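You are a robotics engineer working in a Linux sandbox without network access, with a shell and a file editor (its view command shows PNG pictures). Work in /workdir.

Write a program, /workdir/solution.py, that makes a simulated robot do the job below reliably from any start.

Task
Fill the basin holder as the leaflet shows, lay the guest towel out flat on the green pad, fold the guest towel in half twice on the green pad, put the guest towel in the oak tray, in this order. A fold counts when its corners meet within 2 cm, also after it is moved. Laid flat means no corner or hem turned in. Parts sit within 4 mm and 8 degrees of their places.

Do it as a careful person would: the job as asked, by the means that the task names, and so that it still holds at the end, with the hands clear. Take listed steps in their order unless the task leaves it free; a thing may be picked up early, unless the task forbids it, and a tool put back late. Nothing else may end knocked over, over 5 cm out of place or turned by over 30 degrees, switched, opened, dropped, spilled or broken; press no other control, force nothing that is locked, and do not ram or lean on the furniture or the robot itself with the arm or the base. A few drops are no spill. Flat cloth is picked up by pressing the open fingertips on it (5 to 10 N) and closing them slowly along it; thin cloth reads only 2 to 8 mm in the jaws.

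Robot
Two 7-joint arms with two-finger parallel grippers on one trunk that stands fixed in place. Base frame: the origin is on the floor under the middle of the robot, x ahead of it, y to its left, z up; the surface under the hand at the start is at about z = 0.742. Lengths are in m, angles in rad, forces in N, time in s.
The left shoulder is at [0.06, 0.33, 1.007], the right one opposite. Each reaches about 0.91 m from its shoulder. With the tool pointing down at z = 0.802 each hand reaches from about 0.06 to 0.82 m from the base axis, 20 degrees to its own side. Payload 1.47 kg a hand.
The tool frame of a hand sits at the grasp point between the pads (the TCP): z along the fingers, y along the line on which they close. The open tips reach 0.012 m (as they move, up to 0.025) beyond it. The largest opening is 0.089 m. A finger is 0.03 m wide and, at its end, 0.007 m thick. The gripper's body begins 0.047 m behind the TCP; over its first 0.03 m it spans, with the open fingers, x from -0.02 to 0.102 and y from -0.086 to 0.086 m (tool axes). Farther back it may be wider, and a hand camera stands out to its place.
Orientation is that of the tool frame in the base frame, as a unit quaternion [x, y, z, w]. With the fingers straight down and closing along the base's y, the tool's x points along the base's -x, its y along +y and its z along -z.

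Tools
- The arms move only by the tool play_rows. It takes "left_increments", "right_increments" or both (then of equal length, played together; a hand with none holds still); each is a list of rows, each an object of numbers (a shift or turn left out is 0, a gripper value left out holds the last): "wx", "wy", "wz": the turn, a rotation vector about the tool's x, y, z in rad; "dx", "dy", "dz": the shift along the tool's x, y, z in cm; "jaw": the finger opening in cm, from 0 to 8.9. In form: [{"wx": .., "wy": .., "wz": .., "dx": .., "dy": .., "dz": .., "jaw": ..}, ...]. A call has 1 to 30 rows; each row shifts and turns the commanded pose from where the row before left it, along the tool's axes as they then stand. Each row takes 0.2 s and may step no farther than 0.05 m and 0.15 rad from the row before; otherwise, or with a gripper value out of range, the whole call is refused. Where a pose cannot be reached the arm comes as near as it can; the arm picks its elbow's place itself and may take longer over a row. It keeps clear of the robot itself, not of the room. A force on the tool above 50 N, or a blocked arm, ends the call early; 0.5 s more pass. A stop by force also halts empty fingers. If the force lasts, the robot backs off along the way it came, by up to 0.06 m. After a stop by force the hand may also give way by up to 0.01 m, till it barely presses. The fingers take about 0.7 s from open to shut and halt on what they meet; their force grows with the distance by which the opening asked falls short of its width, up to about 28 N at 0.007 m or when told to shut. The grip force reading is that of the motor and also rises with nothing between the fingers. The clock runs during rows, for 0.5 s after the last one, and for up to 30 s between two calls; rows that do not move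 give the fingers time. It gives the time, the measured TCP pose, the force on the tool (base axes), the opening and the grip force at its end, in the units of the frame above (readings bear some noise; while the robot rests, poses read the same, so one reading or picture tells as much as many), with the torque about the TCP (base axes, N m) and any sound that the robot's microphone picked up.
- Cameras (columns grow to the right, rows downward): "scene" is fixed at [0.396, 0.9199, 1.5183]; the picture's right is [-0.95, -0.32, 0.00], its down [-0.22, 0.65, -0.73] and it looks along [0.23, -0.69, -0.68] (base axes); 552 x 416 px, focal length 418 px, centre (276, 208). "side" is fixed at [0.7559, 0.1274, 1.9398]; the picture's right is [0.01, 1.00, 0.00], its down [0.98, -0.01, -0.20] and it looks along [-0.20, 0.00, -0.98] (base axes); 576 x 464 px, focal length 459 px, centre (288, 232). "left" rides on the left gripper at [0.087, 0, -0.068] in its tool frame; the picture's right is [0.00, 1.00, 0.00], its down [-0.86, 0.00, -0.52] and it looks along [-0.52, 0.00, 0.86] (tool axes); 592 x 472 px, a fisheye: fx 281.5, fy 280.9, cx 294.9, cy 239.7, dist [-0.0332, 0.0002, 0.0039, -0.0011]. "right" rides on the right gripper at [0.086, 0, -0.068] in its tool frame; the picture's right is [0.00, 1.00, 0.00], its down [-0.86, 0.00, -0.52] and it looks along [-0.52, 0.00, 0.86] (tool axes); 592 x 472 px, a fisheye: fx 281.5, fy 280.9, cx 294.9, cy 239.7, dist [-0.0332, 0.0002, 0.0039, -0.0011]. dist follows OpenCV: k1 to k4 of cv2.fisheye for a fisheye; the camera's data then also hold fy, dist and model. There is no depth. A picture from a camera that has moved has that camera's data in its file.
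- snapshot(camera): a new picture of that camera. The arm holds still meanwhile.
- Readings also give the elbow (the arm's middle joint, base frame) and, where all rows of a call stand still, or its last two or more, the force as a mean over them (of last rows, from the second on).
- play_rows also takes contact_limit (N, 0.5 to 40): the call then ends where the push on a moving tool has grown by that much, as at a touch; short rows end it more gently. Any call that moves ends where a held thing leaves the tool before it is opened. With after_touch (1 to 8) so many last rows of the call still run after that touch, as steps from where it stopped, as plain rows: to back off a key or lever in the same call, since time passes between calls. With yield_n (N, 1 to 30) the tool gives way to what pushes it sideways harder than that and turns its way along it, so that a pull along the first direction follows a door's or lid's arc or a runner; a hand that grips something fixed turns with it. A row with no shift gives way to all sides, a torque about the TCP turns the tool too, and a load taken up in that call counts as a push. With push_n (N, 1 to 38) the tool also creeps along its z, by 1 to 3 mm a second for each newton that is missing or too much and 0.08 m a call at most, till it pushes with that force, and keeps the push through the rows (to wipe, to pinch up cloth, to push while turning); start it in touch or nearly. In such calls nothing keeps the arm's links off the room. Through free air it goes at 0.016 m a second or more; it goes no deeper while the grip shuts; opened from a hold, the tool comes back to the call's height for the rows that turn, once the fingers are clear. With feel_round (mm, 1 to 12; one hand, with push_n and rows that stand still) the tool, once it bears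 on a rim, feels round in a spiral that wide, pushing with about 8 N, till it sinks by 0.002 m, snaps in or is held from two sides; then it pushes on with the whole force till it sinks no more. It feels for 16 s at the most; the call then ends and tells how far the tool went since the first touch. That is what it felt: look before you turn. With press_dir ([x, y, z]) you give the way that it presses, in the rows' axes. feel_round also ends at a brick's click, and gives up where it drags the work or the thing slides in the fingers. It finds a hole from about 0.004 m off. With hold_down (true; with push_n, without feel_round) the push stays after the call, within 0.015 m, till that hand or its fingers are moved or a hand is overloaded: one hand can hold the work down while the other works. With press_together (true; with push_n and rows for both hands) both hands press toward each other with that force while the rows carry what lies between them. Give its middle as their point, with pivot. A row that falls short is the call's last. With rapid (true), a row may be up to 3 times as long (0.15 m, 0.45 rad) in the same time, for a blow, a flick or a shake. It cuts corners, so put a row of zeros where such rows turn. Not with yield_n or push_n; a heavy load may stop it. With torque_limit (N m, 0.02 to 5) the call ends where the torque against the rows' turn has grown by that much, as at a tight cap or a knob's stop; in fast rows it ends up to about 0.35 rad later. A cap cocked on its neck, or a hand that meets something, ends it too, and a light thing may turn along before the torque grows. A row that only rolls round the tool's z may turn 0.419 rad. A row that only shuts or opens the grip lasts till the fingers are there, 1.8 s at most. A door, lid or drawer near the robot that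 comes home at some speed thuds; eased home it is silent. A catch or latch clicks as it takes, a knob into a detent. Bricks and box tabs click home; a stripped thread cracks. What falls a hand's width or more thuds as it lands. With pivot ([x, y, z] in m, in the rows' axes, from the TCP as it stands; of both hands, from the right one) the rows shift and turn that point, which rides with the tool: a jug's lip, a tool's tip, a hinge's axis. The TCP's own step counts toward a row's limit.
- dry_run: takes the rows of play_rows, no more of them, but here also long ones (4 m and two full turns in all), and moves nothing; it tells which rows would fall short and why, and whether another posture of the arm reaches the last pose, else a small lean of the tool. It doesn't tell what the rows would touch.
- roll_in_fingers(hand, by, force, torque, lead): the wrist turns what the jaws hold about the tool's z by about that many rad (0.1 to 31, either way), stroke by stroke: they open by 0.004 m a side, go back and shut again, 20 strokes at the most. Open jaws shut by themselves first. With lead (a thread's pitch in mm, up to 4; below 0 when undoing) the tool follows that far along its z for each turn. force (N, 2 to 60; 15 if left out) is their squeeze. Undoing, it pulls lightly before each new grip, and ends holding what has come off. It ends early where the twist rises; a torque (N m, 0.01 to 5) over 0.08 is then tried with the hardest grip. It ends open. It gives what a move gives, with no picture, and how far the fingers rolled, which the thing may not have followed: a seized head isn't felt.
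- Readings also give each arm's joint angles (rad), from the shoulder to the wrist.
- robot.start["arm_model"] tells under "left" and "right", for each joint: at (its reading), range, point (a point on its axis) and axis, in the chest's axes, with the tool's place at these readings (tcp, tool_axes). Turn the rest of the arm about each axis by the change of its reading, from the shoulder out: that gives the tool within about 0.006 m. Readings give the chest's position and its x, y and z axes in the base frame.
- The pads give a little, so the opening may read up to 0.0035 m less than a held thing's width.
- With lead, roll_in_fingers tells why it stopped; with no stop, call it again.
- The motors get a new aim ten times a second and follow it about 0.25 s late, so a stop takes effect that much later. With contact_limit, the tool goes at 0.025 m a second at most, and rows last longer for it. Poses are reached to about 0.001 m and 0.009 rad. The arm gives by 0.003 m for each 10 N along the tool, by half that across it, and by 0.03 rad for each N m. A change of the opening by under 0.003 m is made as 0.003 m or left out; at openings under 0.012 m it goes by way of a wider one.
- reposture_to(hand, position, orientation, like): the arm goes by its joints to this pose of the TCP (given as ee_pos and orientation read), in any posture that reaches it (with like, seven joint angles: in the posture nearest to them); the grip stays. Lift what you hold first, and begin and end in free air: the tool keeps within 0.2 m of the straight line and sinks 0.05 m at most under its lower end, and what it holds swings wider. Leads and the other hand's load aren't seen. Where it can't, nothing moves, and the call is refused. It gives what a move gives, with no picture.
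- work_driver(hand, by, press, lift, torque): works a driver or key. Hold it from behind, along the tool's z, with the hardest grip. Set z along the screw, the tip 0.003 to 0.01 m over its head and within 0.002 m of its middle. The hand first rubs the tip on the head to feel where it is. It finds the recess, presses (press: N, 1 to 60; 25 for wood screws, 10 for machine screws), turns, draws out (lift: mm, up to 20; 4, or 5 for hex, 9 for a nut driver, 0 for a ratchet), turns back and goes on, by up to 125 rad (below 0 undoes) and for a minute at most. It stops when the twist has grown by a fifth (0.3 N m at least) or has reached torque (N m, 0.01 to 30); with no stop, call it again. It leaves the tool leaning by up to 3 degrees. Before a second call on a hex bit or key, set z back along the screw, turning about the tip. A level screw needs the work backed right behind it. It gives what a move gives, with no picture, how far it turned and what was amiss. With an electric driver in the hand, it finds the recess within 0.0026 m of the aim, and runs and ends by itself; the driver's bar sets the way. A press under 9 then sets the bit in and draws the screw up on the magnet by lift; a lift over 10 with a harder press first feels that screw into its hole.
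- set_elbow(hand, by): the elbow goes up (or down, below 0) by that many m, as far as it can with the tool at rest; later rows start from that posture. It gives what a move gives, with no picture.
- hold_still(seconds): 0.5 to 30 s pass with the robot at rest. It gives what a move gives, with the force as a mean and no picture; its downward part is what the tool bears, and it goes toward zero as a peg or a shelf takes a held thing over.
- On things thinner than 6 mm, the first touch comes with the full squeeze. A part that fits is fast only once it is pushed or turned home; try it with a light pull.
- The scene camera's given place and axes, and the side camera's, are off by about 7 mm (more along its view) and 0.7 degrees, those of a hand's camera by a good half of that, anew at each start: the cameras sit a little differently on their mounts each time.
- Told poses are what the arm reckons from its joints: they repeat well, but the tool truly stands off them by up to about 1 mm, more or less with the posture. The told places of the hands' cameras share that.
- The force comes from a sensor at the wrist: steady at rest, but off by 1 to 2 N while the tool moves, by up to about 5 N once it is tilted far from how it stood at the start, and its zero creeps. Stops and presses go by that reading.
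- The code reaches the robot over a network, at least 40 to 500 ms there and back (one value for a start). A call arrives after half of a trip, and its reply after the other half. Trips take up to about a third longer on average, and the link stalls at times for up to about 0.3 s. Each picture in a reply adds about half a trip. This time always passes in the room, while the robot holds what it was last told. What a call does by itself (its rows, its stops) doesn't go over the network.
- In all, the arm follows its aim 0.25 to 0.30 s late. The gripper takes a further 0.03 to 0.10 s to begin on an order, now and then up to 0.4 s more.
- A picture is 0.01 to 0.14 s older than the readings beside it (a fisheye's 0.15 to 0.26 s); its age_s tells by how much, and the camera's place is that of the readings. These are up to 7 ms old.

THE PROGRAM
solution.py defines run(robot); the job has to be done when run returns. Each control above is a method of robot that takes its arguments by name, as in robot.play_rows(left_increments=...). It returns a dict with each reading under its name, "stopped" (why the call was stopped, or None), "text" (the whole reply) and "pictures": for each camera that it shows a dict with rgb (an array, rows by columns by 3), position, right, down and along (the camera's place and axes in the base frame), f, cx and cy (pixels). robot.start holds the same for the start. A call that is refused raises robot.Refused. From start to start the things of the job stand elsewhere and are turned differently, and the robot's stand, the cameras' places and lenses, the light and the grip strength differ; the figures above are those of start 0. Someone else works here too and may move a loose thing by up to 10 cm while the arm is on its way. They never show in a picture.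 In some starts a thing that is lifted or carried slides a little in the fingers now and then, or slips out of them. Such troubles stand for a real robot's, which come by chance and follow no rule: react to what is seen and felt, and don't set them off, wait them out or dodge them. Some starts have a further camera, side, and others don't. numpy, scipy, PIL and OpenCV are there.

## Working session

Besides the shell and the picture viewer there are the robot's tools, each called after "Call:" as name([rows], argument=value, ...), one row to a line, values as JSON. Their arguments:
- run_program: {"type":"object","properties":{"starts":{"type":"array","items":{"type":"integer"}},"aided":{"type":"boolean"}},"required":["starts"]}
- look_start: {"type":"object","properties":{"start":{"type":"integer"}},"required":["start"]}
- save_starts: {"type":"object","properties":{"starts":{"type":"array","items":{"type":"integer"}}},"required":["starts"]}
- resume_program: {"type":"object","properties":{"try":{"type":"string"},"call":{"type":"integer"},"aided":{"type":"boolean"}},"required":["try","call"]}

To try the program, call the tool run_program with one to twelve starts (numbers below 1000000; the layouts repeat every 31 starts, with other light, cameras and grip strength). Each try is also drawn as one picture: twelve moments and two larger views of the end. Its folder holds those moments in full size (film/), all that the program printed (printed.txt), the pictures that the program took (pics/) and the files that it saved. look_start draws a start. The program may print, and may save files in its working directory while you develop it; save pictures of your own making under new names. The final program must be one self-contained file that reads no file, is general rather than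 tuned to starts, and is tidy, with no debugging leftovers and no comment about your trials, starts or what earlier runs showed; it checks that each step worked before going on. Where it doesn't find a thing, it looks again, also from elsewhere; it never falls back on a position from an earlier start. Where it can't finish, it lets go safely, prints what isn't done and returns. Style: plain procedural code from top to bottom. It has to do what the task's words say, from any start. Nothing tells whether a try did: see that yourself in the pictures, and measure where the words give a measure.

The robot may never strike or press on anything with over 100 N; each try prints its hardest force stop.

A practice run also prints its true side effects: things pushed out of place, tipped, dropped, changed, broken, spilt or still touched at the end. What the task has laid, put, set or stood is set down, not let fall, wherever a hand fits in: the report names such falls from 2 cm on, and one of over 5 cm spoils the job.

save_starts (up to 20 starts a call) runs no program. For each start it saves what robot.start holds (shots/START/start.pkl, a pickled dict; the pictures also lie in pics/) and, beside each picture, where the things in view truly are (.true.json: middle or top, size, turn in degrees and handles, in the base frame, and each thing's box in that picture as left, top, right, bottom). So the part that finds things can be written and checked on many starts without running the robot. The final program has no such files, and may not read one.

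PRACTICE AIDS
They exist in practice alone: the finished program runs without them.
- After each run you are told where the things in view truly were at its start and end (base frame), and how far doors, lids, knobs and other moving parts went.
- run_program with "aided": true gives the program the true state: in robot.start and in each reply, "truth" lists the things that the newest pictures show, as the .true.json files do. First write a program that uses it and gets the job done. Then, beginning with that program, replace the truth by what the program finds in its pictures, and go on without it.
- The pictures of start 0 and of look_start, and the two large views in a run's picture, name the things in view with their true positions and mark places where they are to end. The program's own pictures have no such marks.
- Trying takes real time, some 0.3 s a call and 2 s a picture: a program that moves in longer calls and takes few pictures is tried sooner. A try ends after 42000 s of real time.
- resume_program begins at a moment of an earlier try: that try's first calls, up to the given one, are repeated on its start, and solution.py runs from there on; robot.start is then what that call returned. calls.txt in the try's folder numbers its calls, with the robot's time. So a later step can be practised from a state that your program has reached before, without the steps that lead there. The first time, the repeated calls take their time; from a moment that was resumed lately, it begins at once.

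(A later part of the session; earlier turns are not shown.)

View /workdir/v/st031a.png

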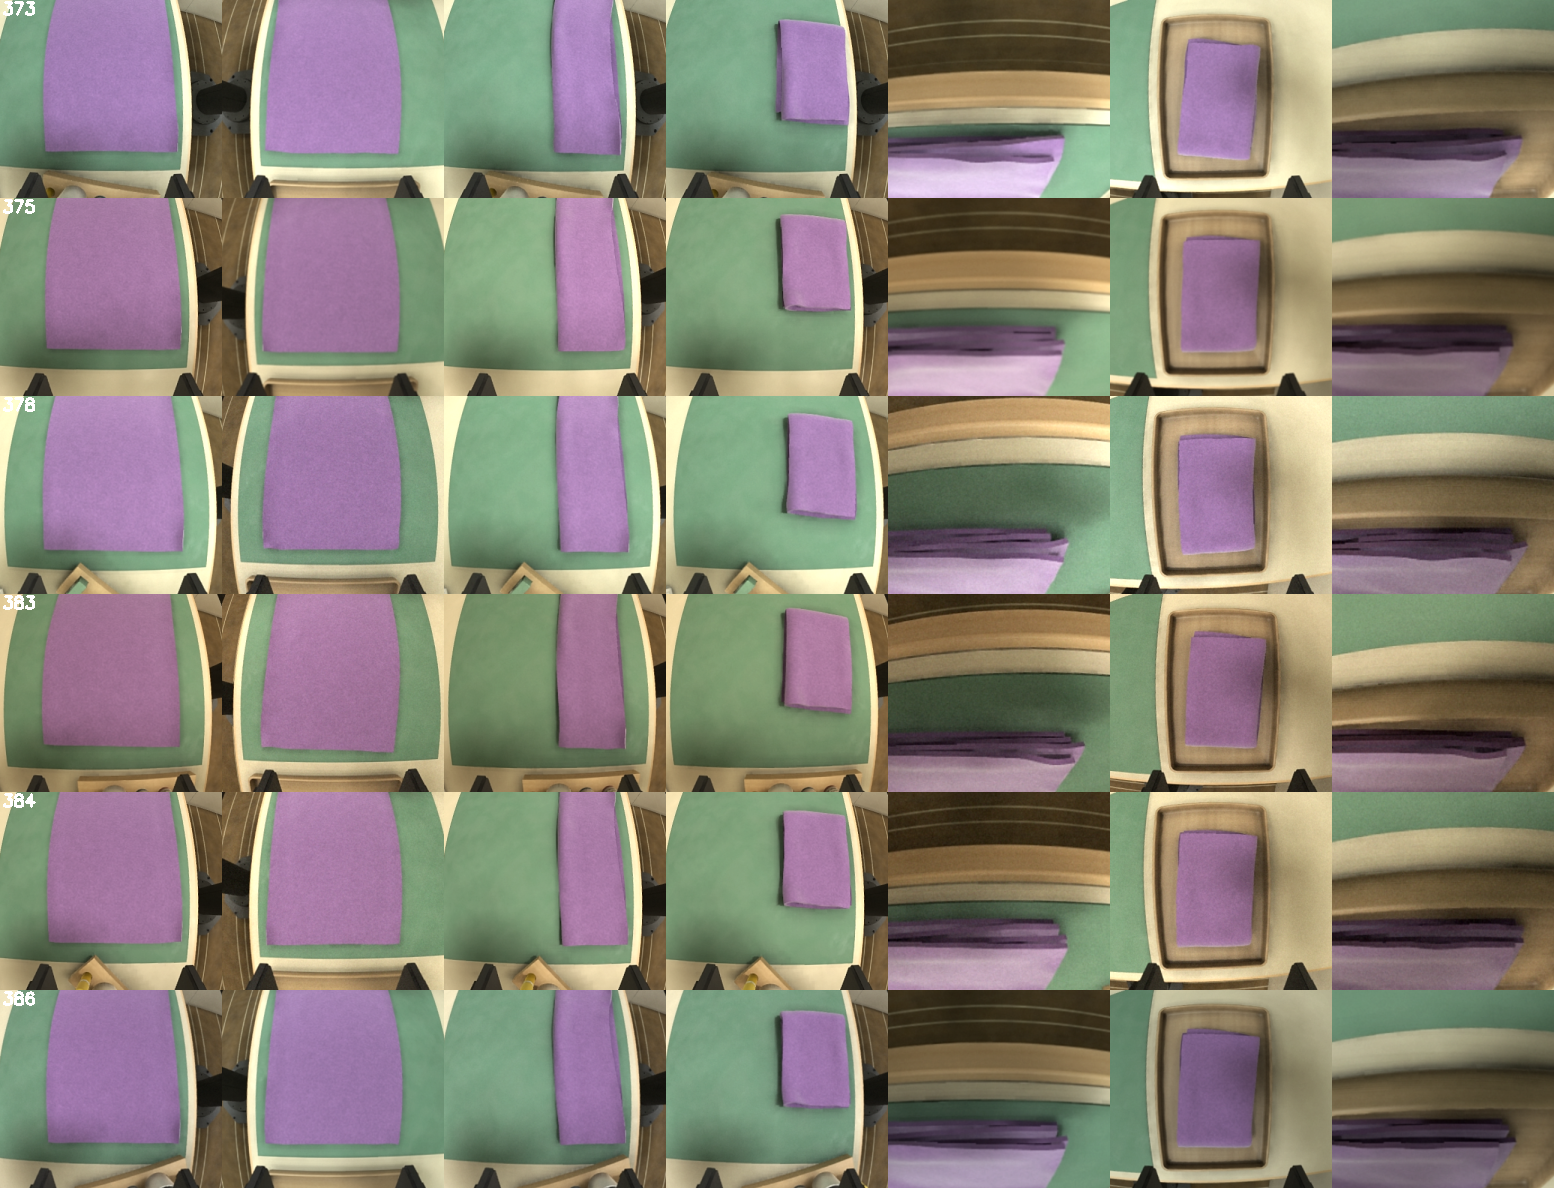

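View /workdir/v/st031b.png

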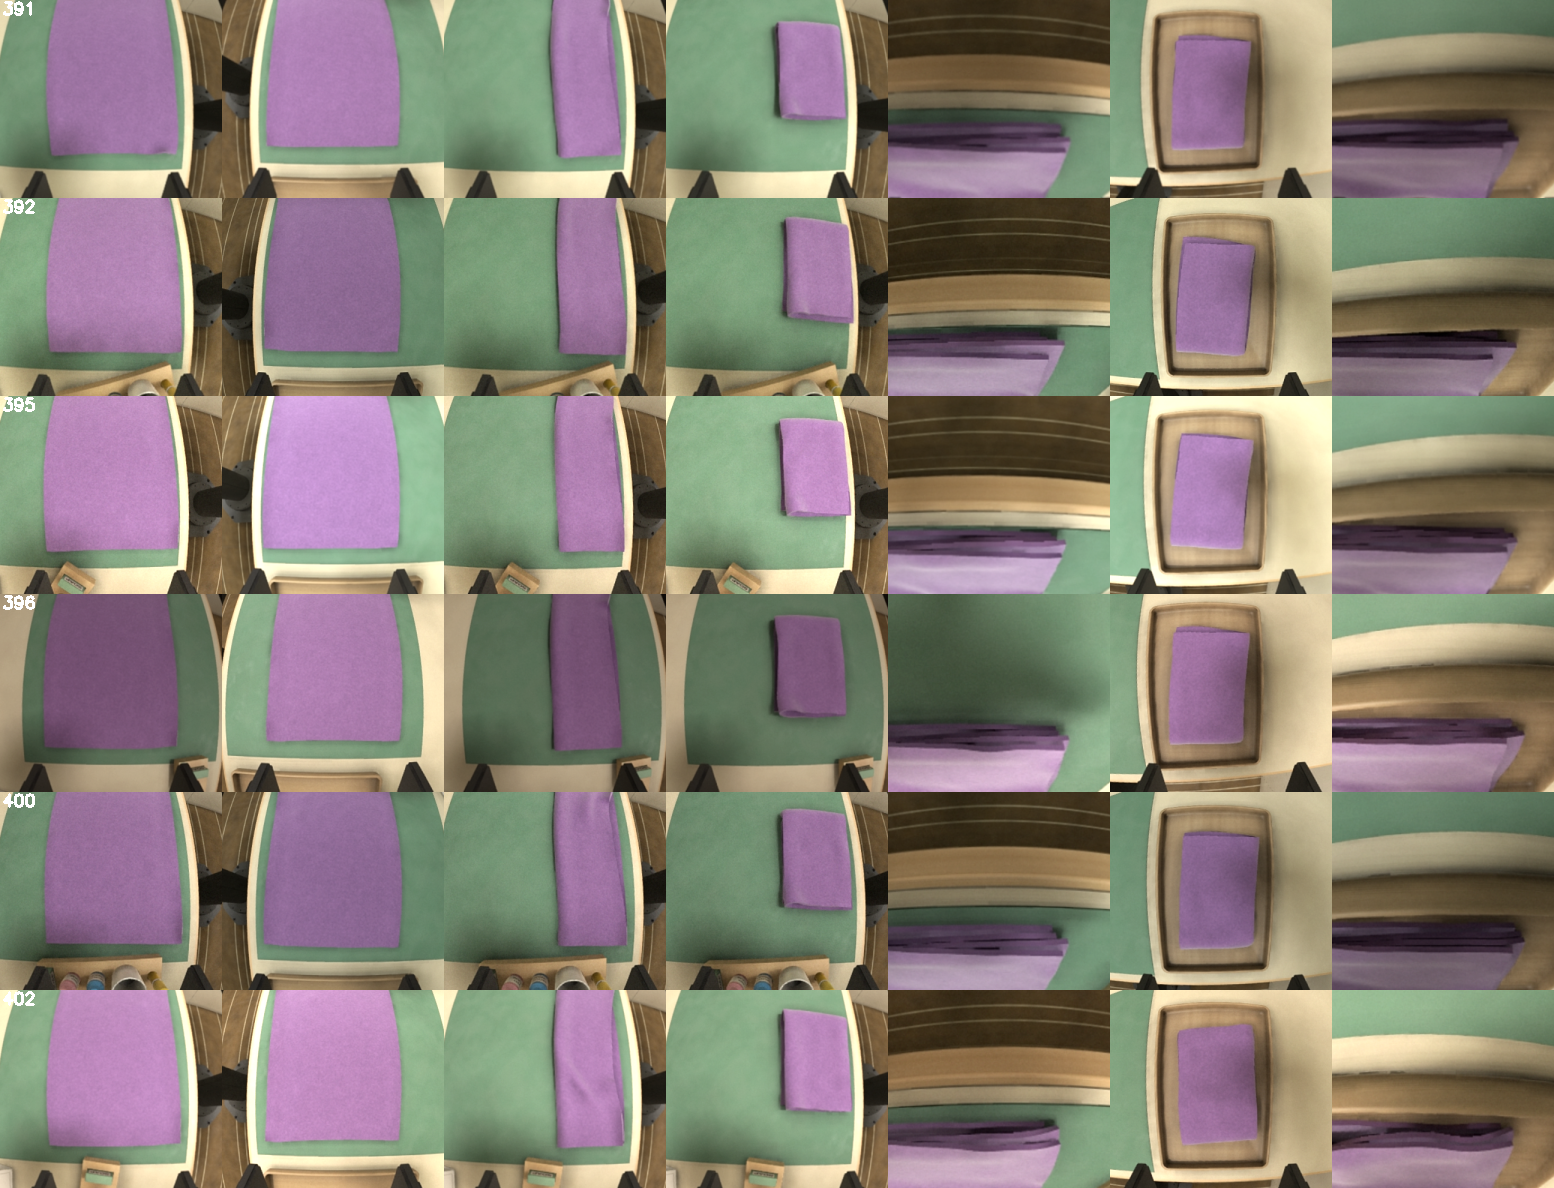

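View /workdir/v/slips031.png

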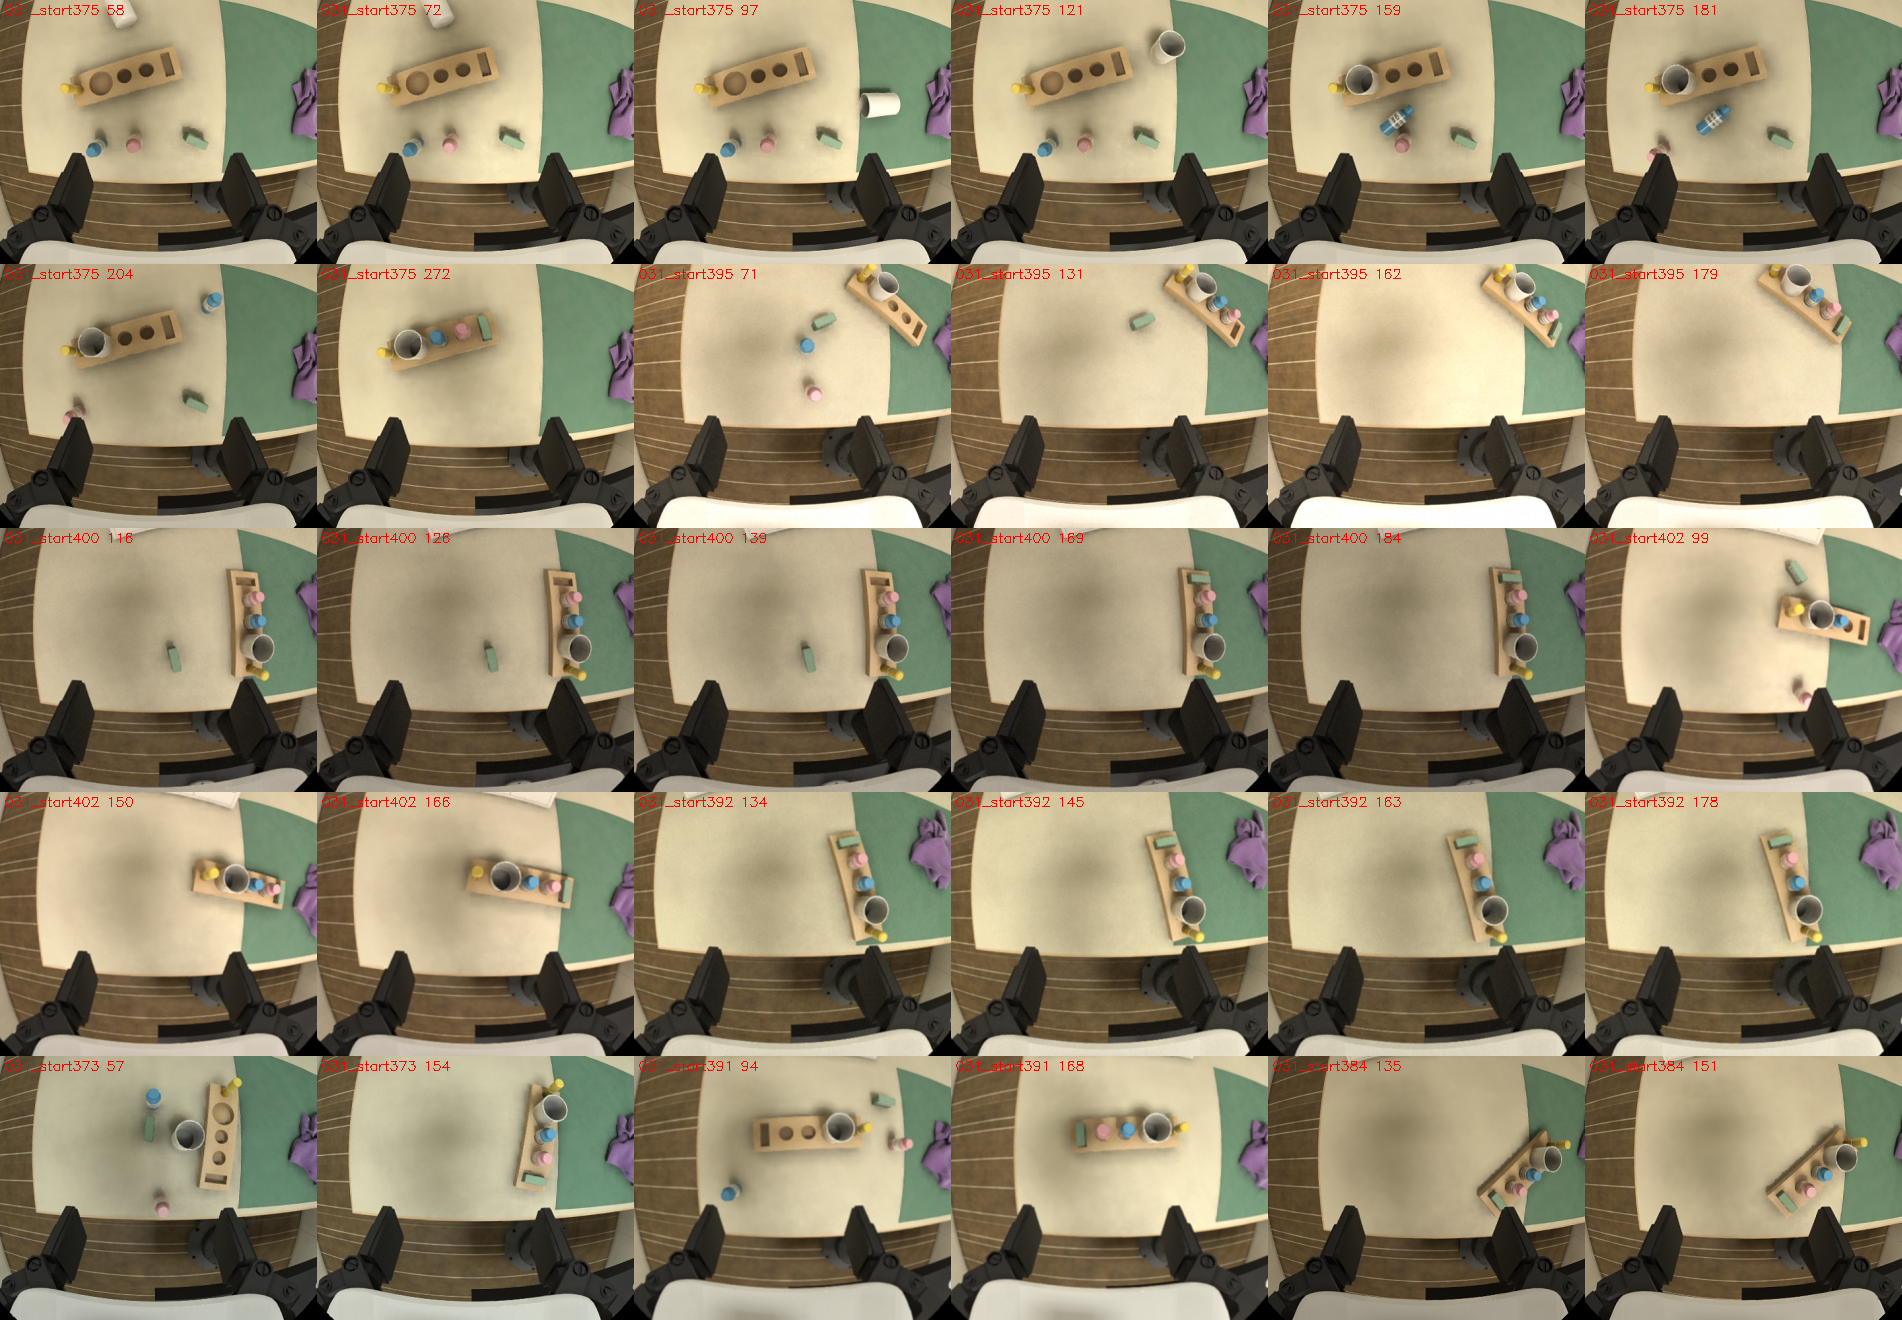

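```bash
cd /workdir && grep -n "#" solution.py | cut -c1-170; echo; grep -n "open(\|pickle\|imwrite\|\.save(\|truth\|import \|print(" solution.py | cut -c1-170; echo; sed -n 1,30p solution.py; echo ...; sed -n 1925,1985p solution.py
```

```text
15:# Sizes of the things, in m.
21:STRIP, PACKET = 0.145, 0.222  # the towel's width after the first fold, and its length after the second
23:# The rigid things, in frames at the middle of their feet, with z up and x along the holder.
24:#   size: along x, y and z.  rings: radius and height of the foot, of the body's upper end and of the top.
25:#   tint: red and blue against the pad's green, and how far they may stray.  label: the heights of a pale band.
26:#   socket, bore: its place along the holder and that hole's size.  grip: where the pads hold it, over its foot.
27:#   mouth: the inner edge of the tray's rim, which shows more sharply than the outer one.
44:PARTS = list(THINGS)[:5]  # in the leaflet's order
47:PATIENCE = 2400.0  # the time in s after which the towel is given up
49:# What the program has learnt so far: the last readings, the commanded poses, the things' places.
57:# ---------------------------------------------------------------- geometry
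105:# ---------------------------------------------------------------- the arms
285:# ---------------------------------------------------------------- the hand cameras
371:# ---------------------------------------------------------------- the pad, and the cameras' mounts
463:# ---------------------------------------------------------------- seeing rigid things
588:    if name == TRAY:  # only its rim is in the way
746:    count = 1 if name == TRAY else 4  # the tray's edges also match when it is shifted lengthwise, but its colour does not
750:        level, plain = (length, thing["label"][0]) if name == SOAP else (0.7 * length, height)  # the soap's tint ends at its label
762:# ---------------------------------------------------------------- planning grips
764:OVER_ALL = TABLE_Z + 0.122  # above every part, in the holder or not
862:    merit -= 0.06 * (name == SOAP) * (off_pad < 0)  # the soap's wrapper is hard to tell from the pad
870:# ---------------------------------------------------------------- finding the holder and the parts
969:# ---------------------------------------------------------------- filling the holder
1204:# ---------------------------------------------------------------- making room on the pad
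1271:# ---------------------------------------------------------------- seeing the towel
1390:# ---------------------------------------------------------------- handling cloth
1392:PINCH, HEM_PINCH = 0.06, 0.045  # the openings from which cloth is pinched at a tip, and at a hem
1393:INSET = 0.021  # how far from a corner its hem is pinched
1394:SPRING = 0.043  # how far beyond the fingers a pinched hem comes down
1395:PINCHED = 0.0031  # what the jaws read for each layer between them
1396:TIPS = 0.024  # how far the shut fingertips stand beyond the TCP
1552:# ---------------------------------------------------------------- laying the towel flat
1597:    # Hung by any point, the towel's lowest point is a corner; it is drawn out as the tail of a strip.
1605:    if tail < 0.02:  # so short a strip is not held by a corner, but its tail is one
1610:    # Laid down by its diagonal, the towel shows its other two corners. Only the upper one gives an untwisted edge.
1714:# ---------------------------------------------------------------- folding
1716:# The second fold and the way to the tray push the inner layers out at the open end and in from the hems, and shift
1717:# the top layer the other way. So the first fold leaves the upper layer a little short at the right end and a little
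1718:# over the hems, and the second one goes a little far and keeps a little back from the hems.
1722:FINE = 0.0005  # the grid on which the folded towel's corners are measured
1803:    for image, which in ((light, 0), (cloth, -1)):  # the top layer's side is darker than its top
1819:    # The longest layer is an inner one. A corner that stands back from the hems appears higher than it is.
1863:# ---------------------------------------------------------------- the tray
1934:# ---------------------------------------------------------------- the job

2:import itertools
4:import cv2
5:import numpy as np
6:from scipy import ndimage
7:from scipy.optimize import least_squares
8:from scipy.spatial.transform import Rotation
1199:            print("Trying again, as", trouble)
1266:            print("Trying again, as", trouble)
1709:            print("Trying again, as", trouble)
1952:            print("The towel is not right yet, as", trouble)
1973:        print("Stopping, as", trouble)
1982:        print("Not tidied up, as", trouble)
1985:    print("All done." if done == STEPS else "Not done: " + ", ".join(step for step in STEPS if step not in done))

"""Fill the basin holder, lay the guest towel flat, fold it twice and put it in the oak tray."""
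import itertools

import cv2
import numpy as np
from scipy import ndimage
from scipy.optimize import least_squares
from scipy.spatial.transform import Rotation

HANDS = ("left", "right")
OTHER = {"left": "right", "right": "left"}
SIDE = {"left": 1.0, "right": -1.0}
UP = np.array([0.0, 0.0, 1.0])

# Sizes of the things, in m.
TABLE_Z = 0.740
PAD_Z = 0.742
TRAY_FLOOR = 0.746
PAD_HALF = np.array([0.225, 0.255])
TOWEL_LONG, TOWEL_SHORT, LAYER = 0.437, 0.277, 0.006
STRIP, PACKET = 0.145, 0.222  # the towel's width after the first fold, and its length after the second

# The rigid things, in frames at the middle of their feet, with z up and x along the holder.
#   size: along x, y and z.  rings: radius and height of the foot, of the body's upper end and of the top.
#   tint: red and blue against the pad's green, and how far they may stray.  label: the heights of a pale band.
#   socket, bore: its place along the holder and that hole's size.  grip: where the pads hold it, over its foot.
#   mouth: the inner edge of the tray's rim, which shows more sharply than the outer one.
HOLDER, BEAKER, SOAP, TRAY = "basin holder", "tooth beaker", "wrapped soap", "oak tray"
BOTTLE = dict(size=(0.03, 0.03, 0.083), rings=((0.015, 0.002), (0.015, 0.058), (0.01, 0.083)), label=(0.024, 0.05),
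              bore=0.0317, grip=0.05)
...
    return cells, along * np.sign(along @ way)


def choose_spot():
    """Where on the pad the towel is to lie: well within reach."""
    known["along"], known["far"] = pad_axes()[:, 1], pad_axes()[:, 0]
    known["spot"] = pad_point(np.clip(0.567 - known["pad"][0], -0.07, 0.03), -0.005)


# ---------------------------------------------------------------- the job

STEPS = ["fill the basin holder", "lay the towel flat", "fold the towel twice", "put the towel in the tray"]


def fold_and_store(done):
    """Lay the towel flat, fold it twice and put it in the tray. A step that fails its check sends it back to the first."""
    for most in itertools.chain((0.016, 0.016, 0.017, 0.018, 0.019), itertools.repeat(0.02)):
        cells = lay_flat()
        done.append(STEPS[1])
        try:
            cells = fold_across(*fold_lengthwise(cells))
            check_corners(cells, rectangle_of(cells)[1], PAD_Z, most + 0.001)
            done.append(STEPS[2])
            check_corners(*put_in_tray(cells), TRAY_FLOOR, most)
            done.append(STEPS[3])
            return
        except Trouble as trouble:
            print("The towel is not right yet, as", trouble)
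            del done[1:]
            let_go()


def run(robot):
    done = []
    wake(robot)
    try:
        views = find_pad()
        go({"right": [parked("right")]})
        views += side_views()
        calibrate(views)
        fill_holder([view for view in views if view["hand"] == "left"])
        settle_holder(shift_off_pad, 0.005)
        done.append(STEPS[0])
        go({"left": [parked("left")]})
        find_tray()
        choose_spot()
        fold_and_store(done)
    except Trouble as trouble:
        print("Stopping, as", trouble)
    try:
        free_the_hand()
        let_go()
        if done:
            go({"right": [parked("right")]})
            settle_holder(shift_home, 0.035)
            go({"left": [parked("left")]})
    except Trouble as trouble:
        print("Not tidied up, as", trouble)
    if known["seated"] != PARTS:
        done = done[1:]
    print("All done." if done == STEPS else "Not done: " + ", ".join(step for step in STEPS if step not in done))
```

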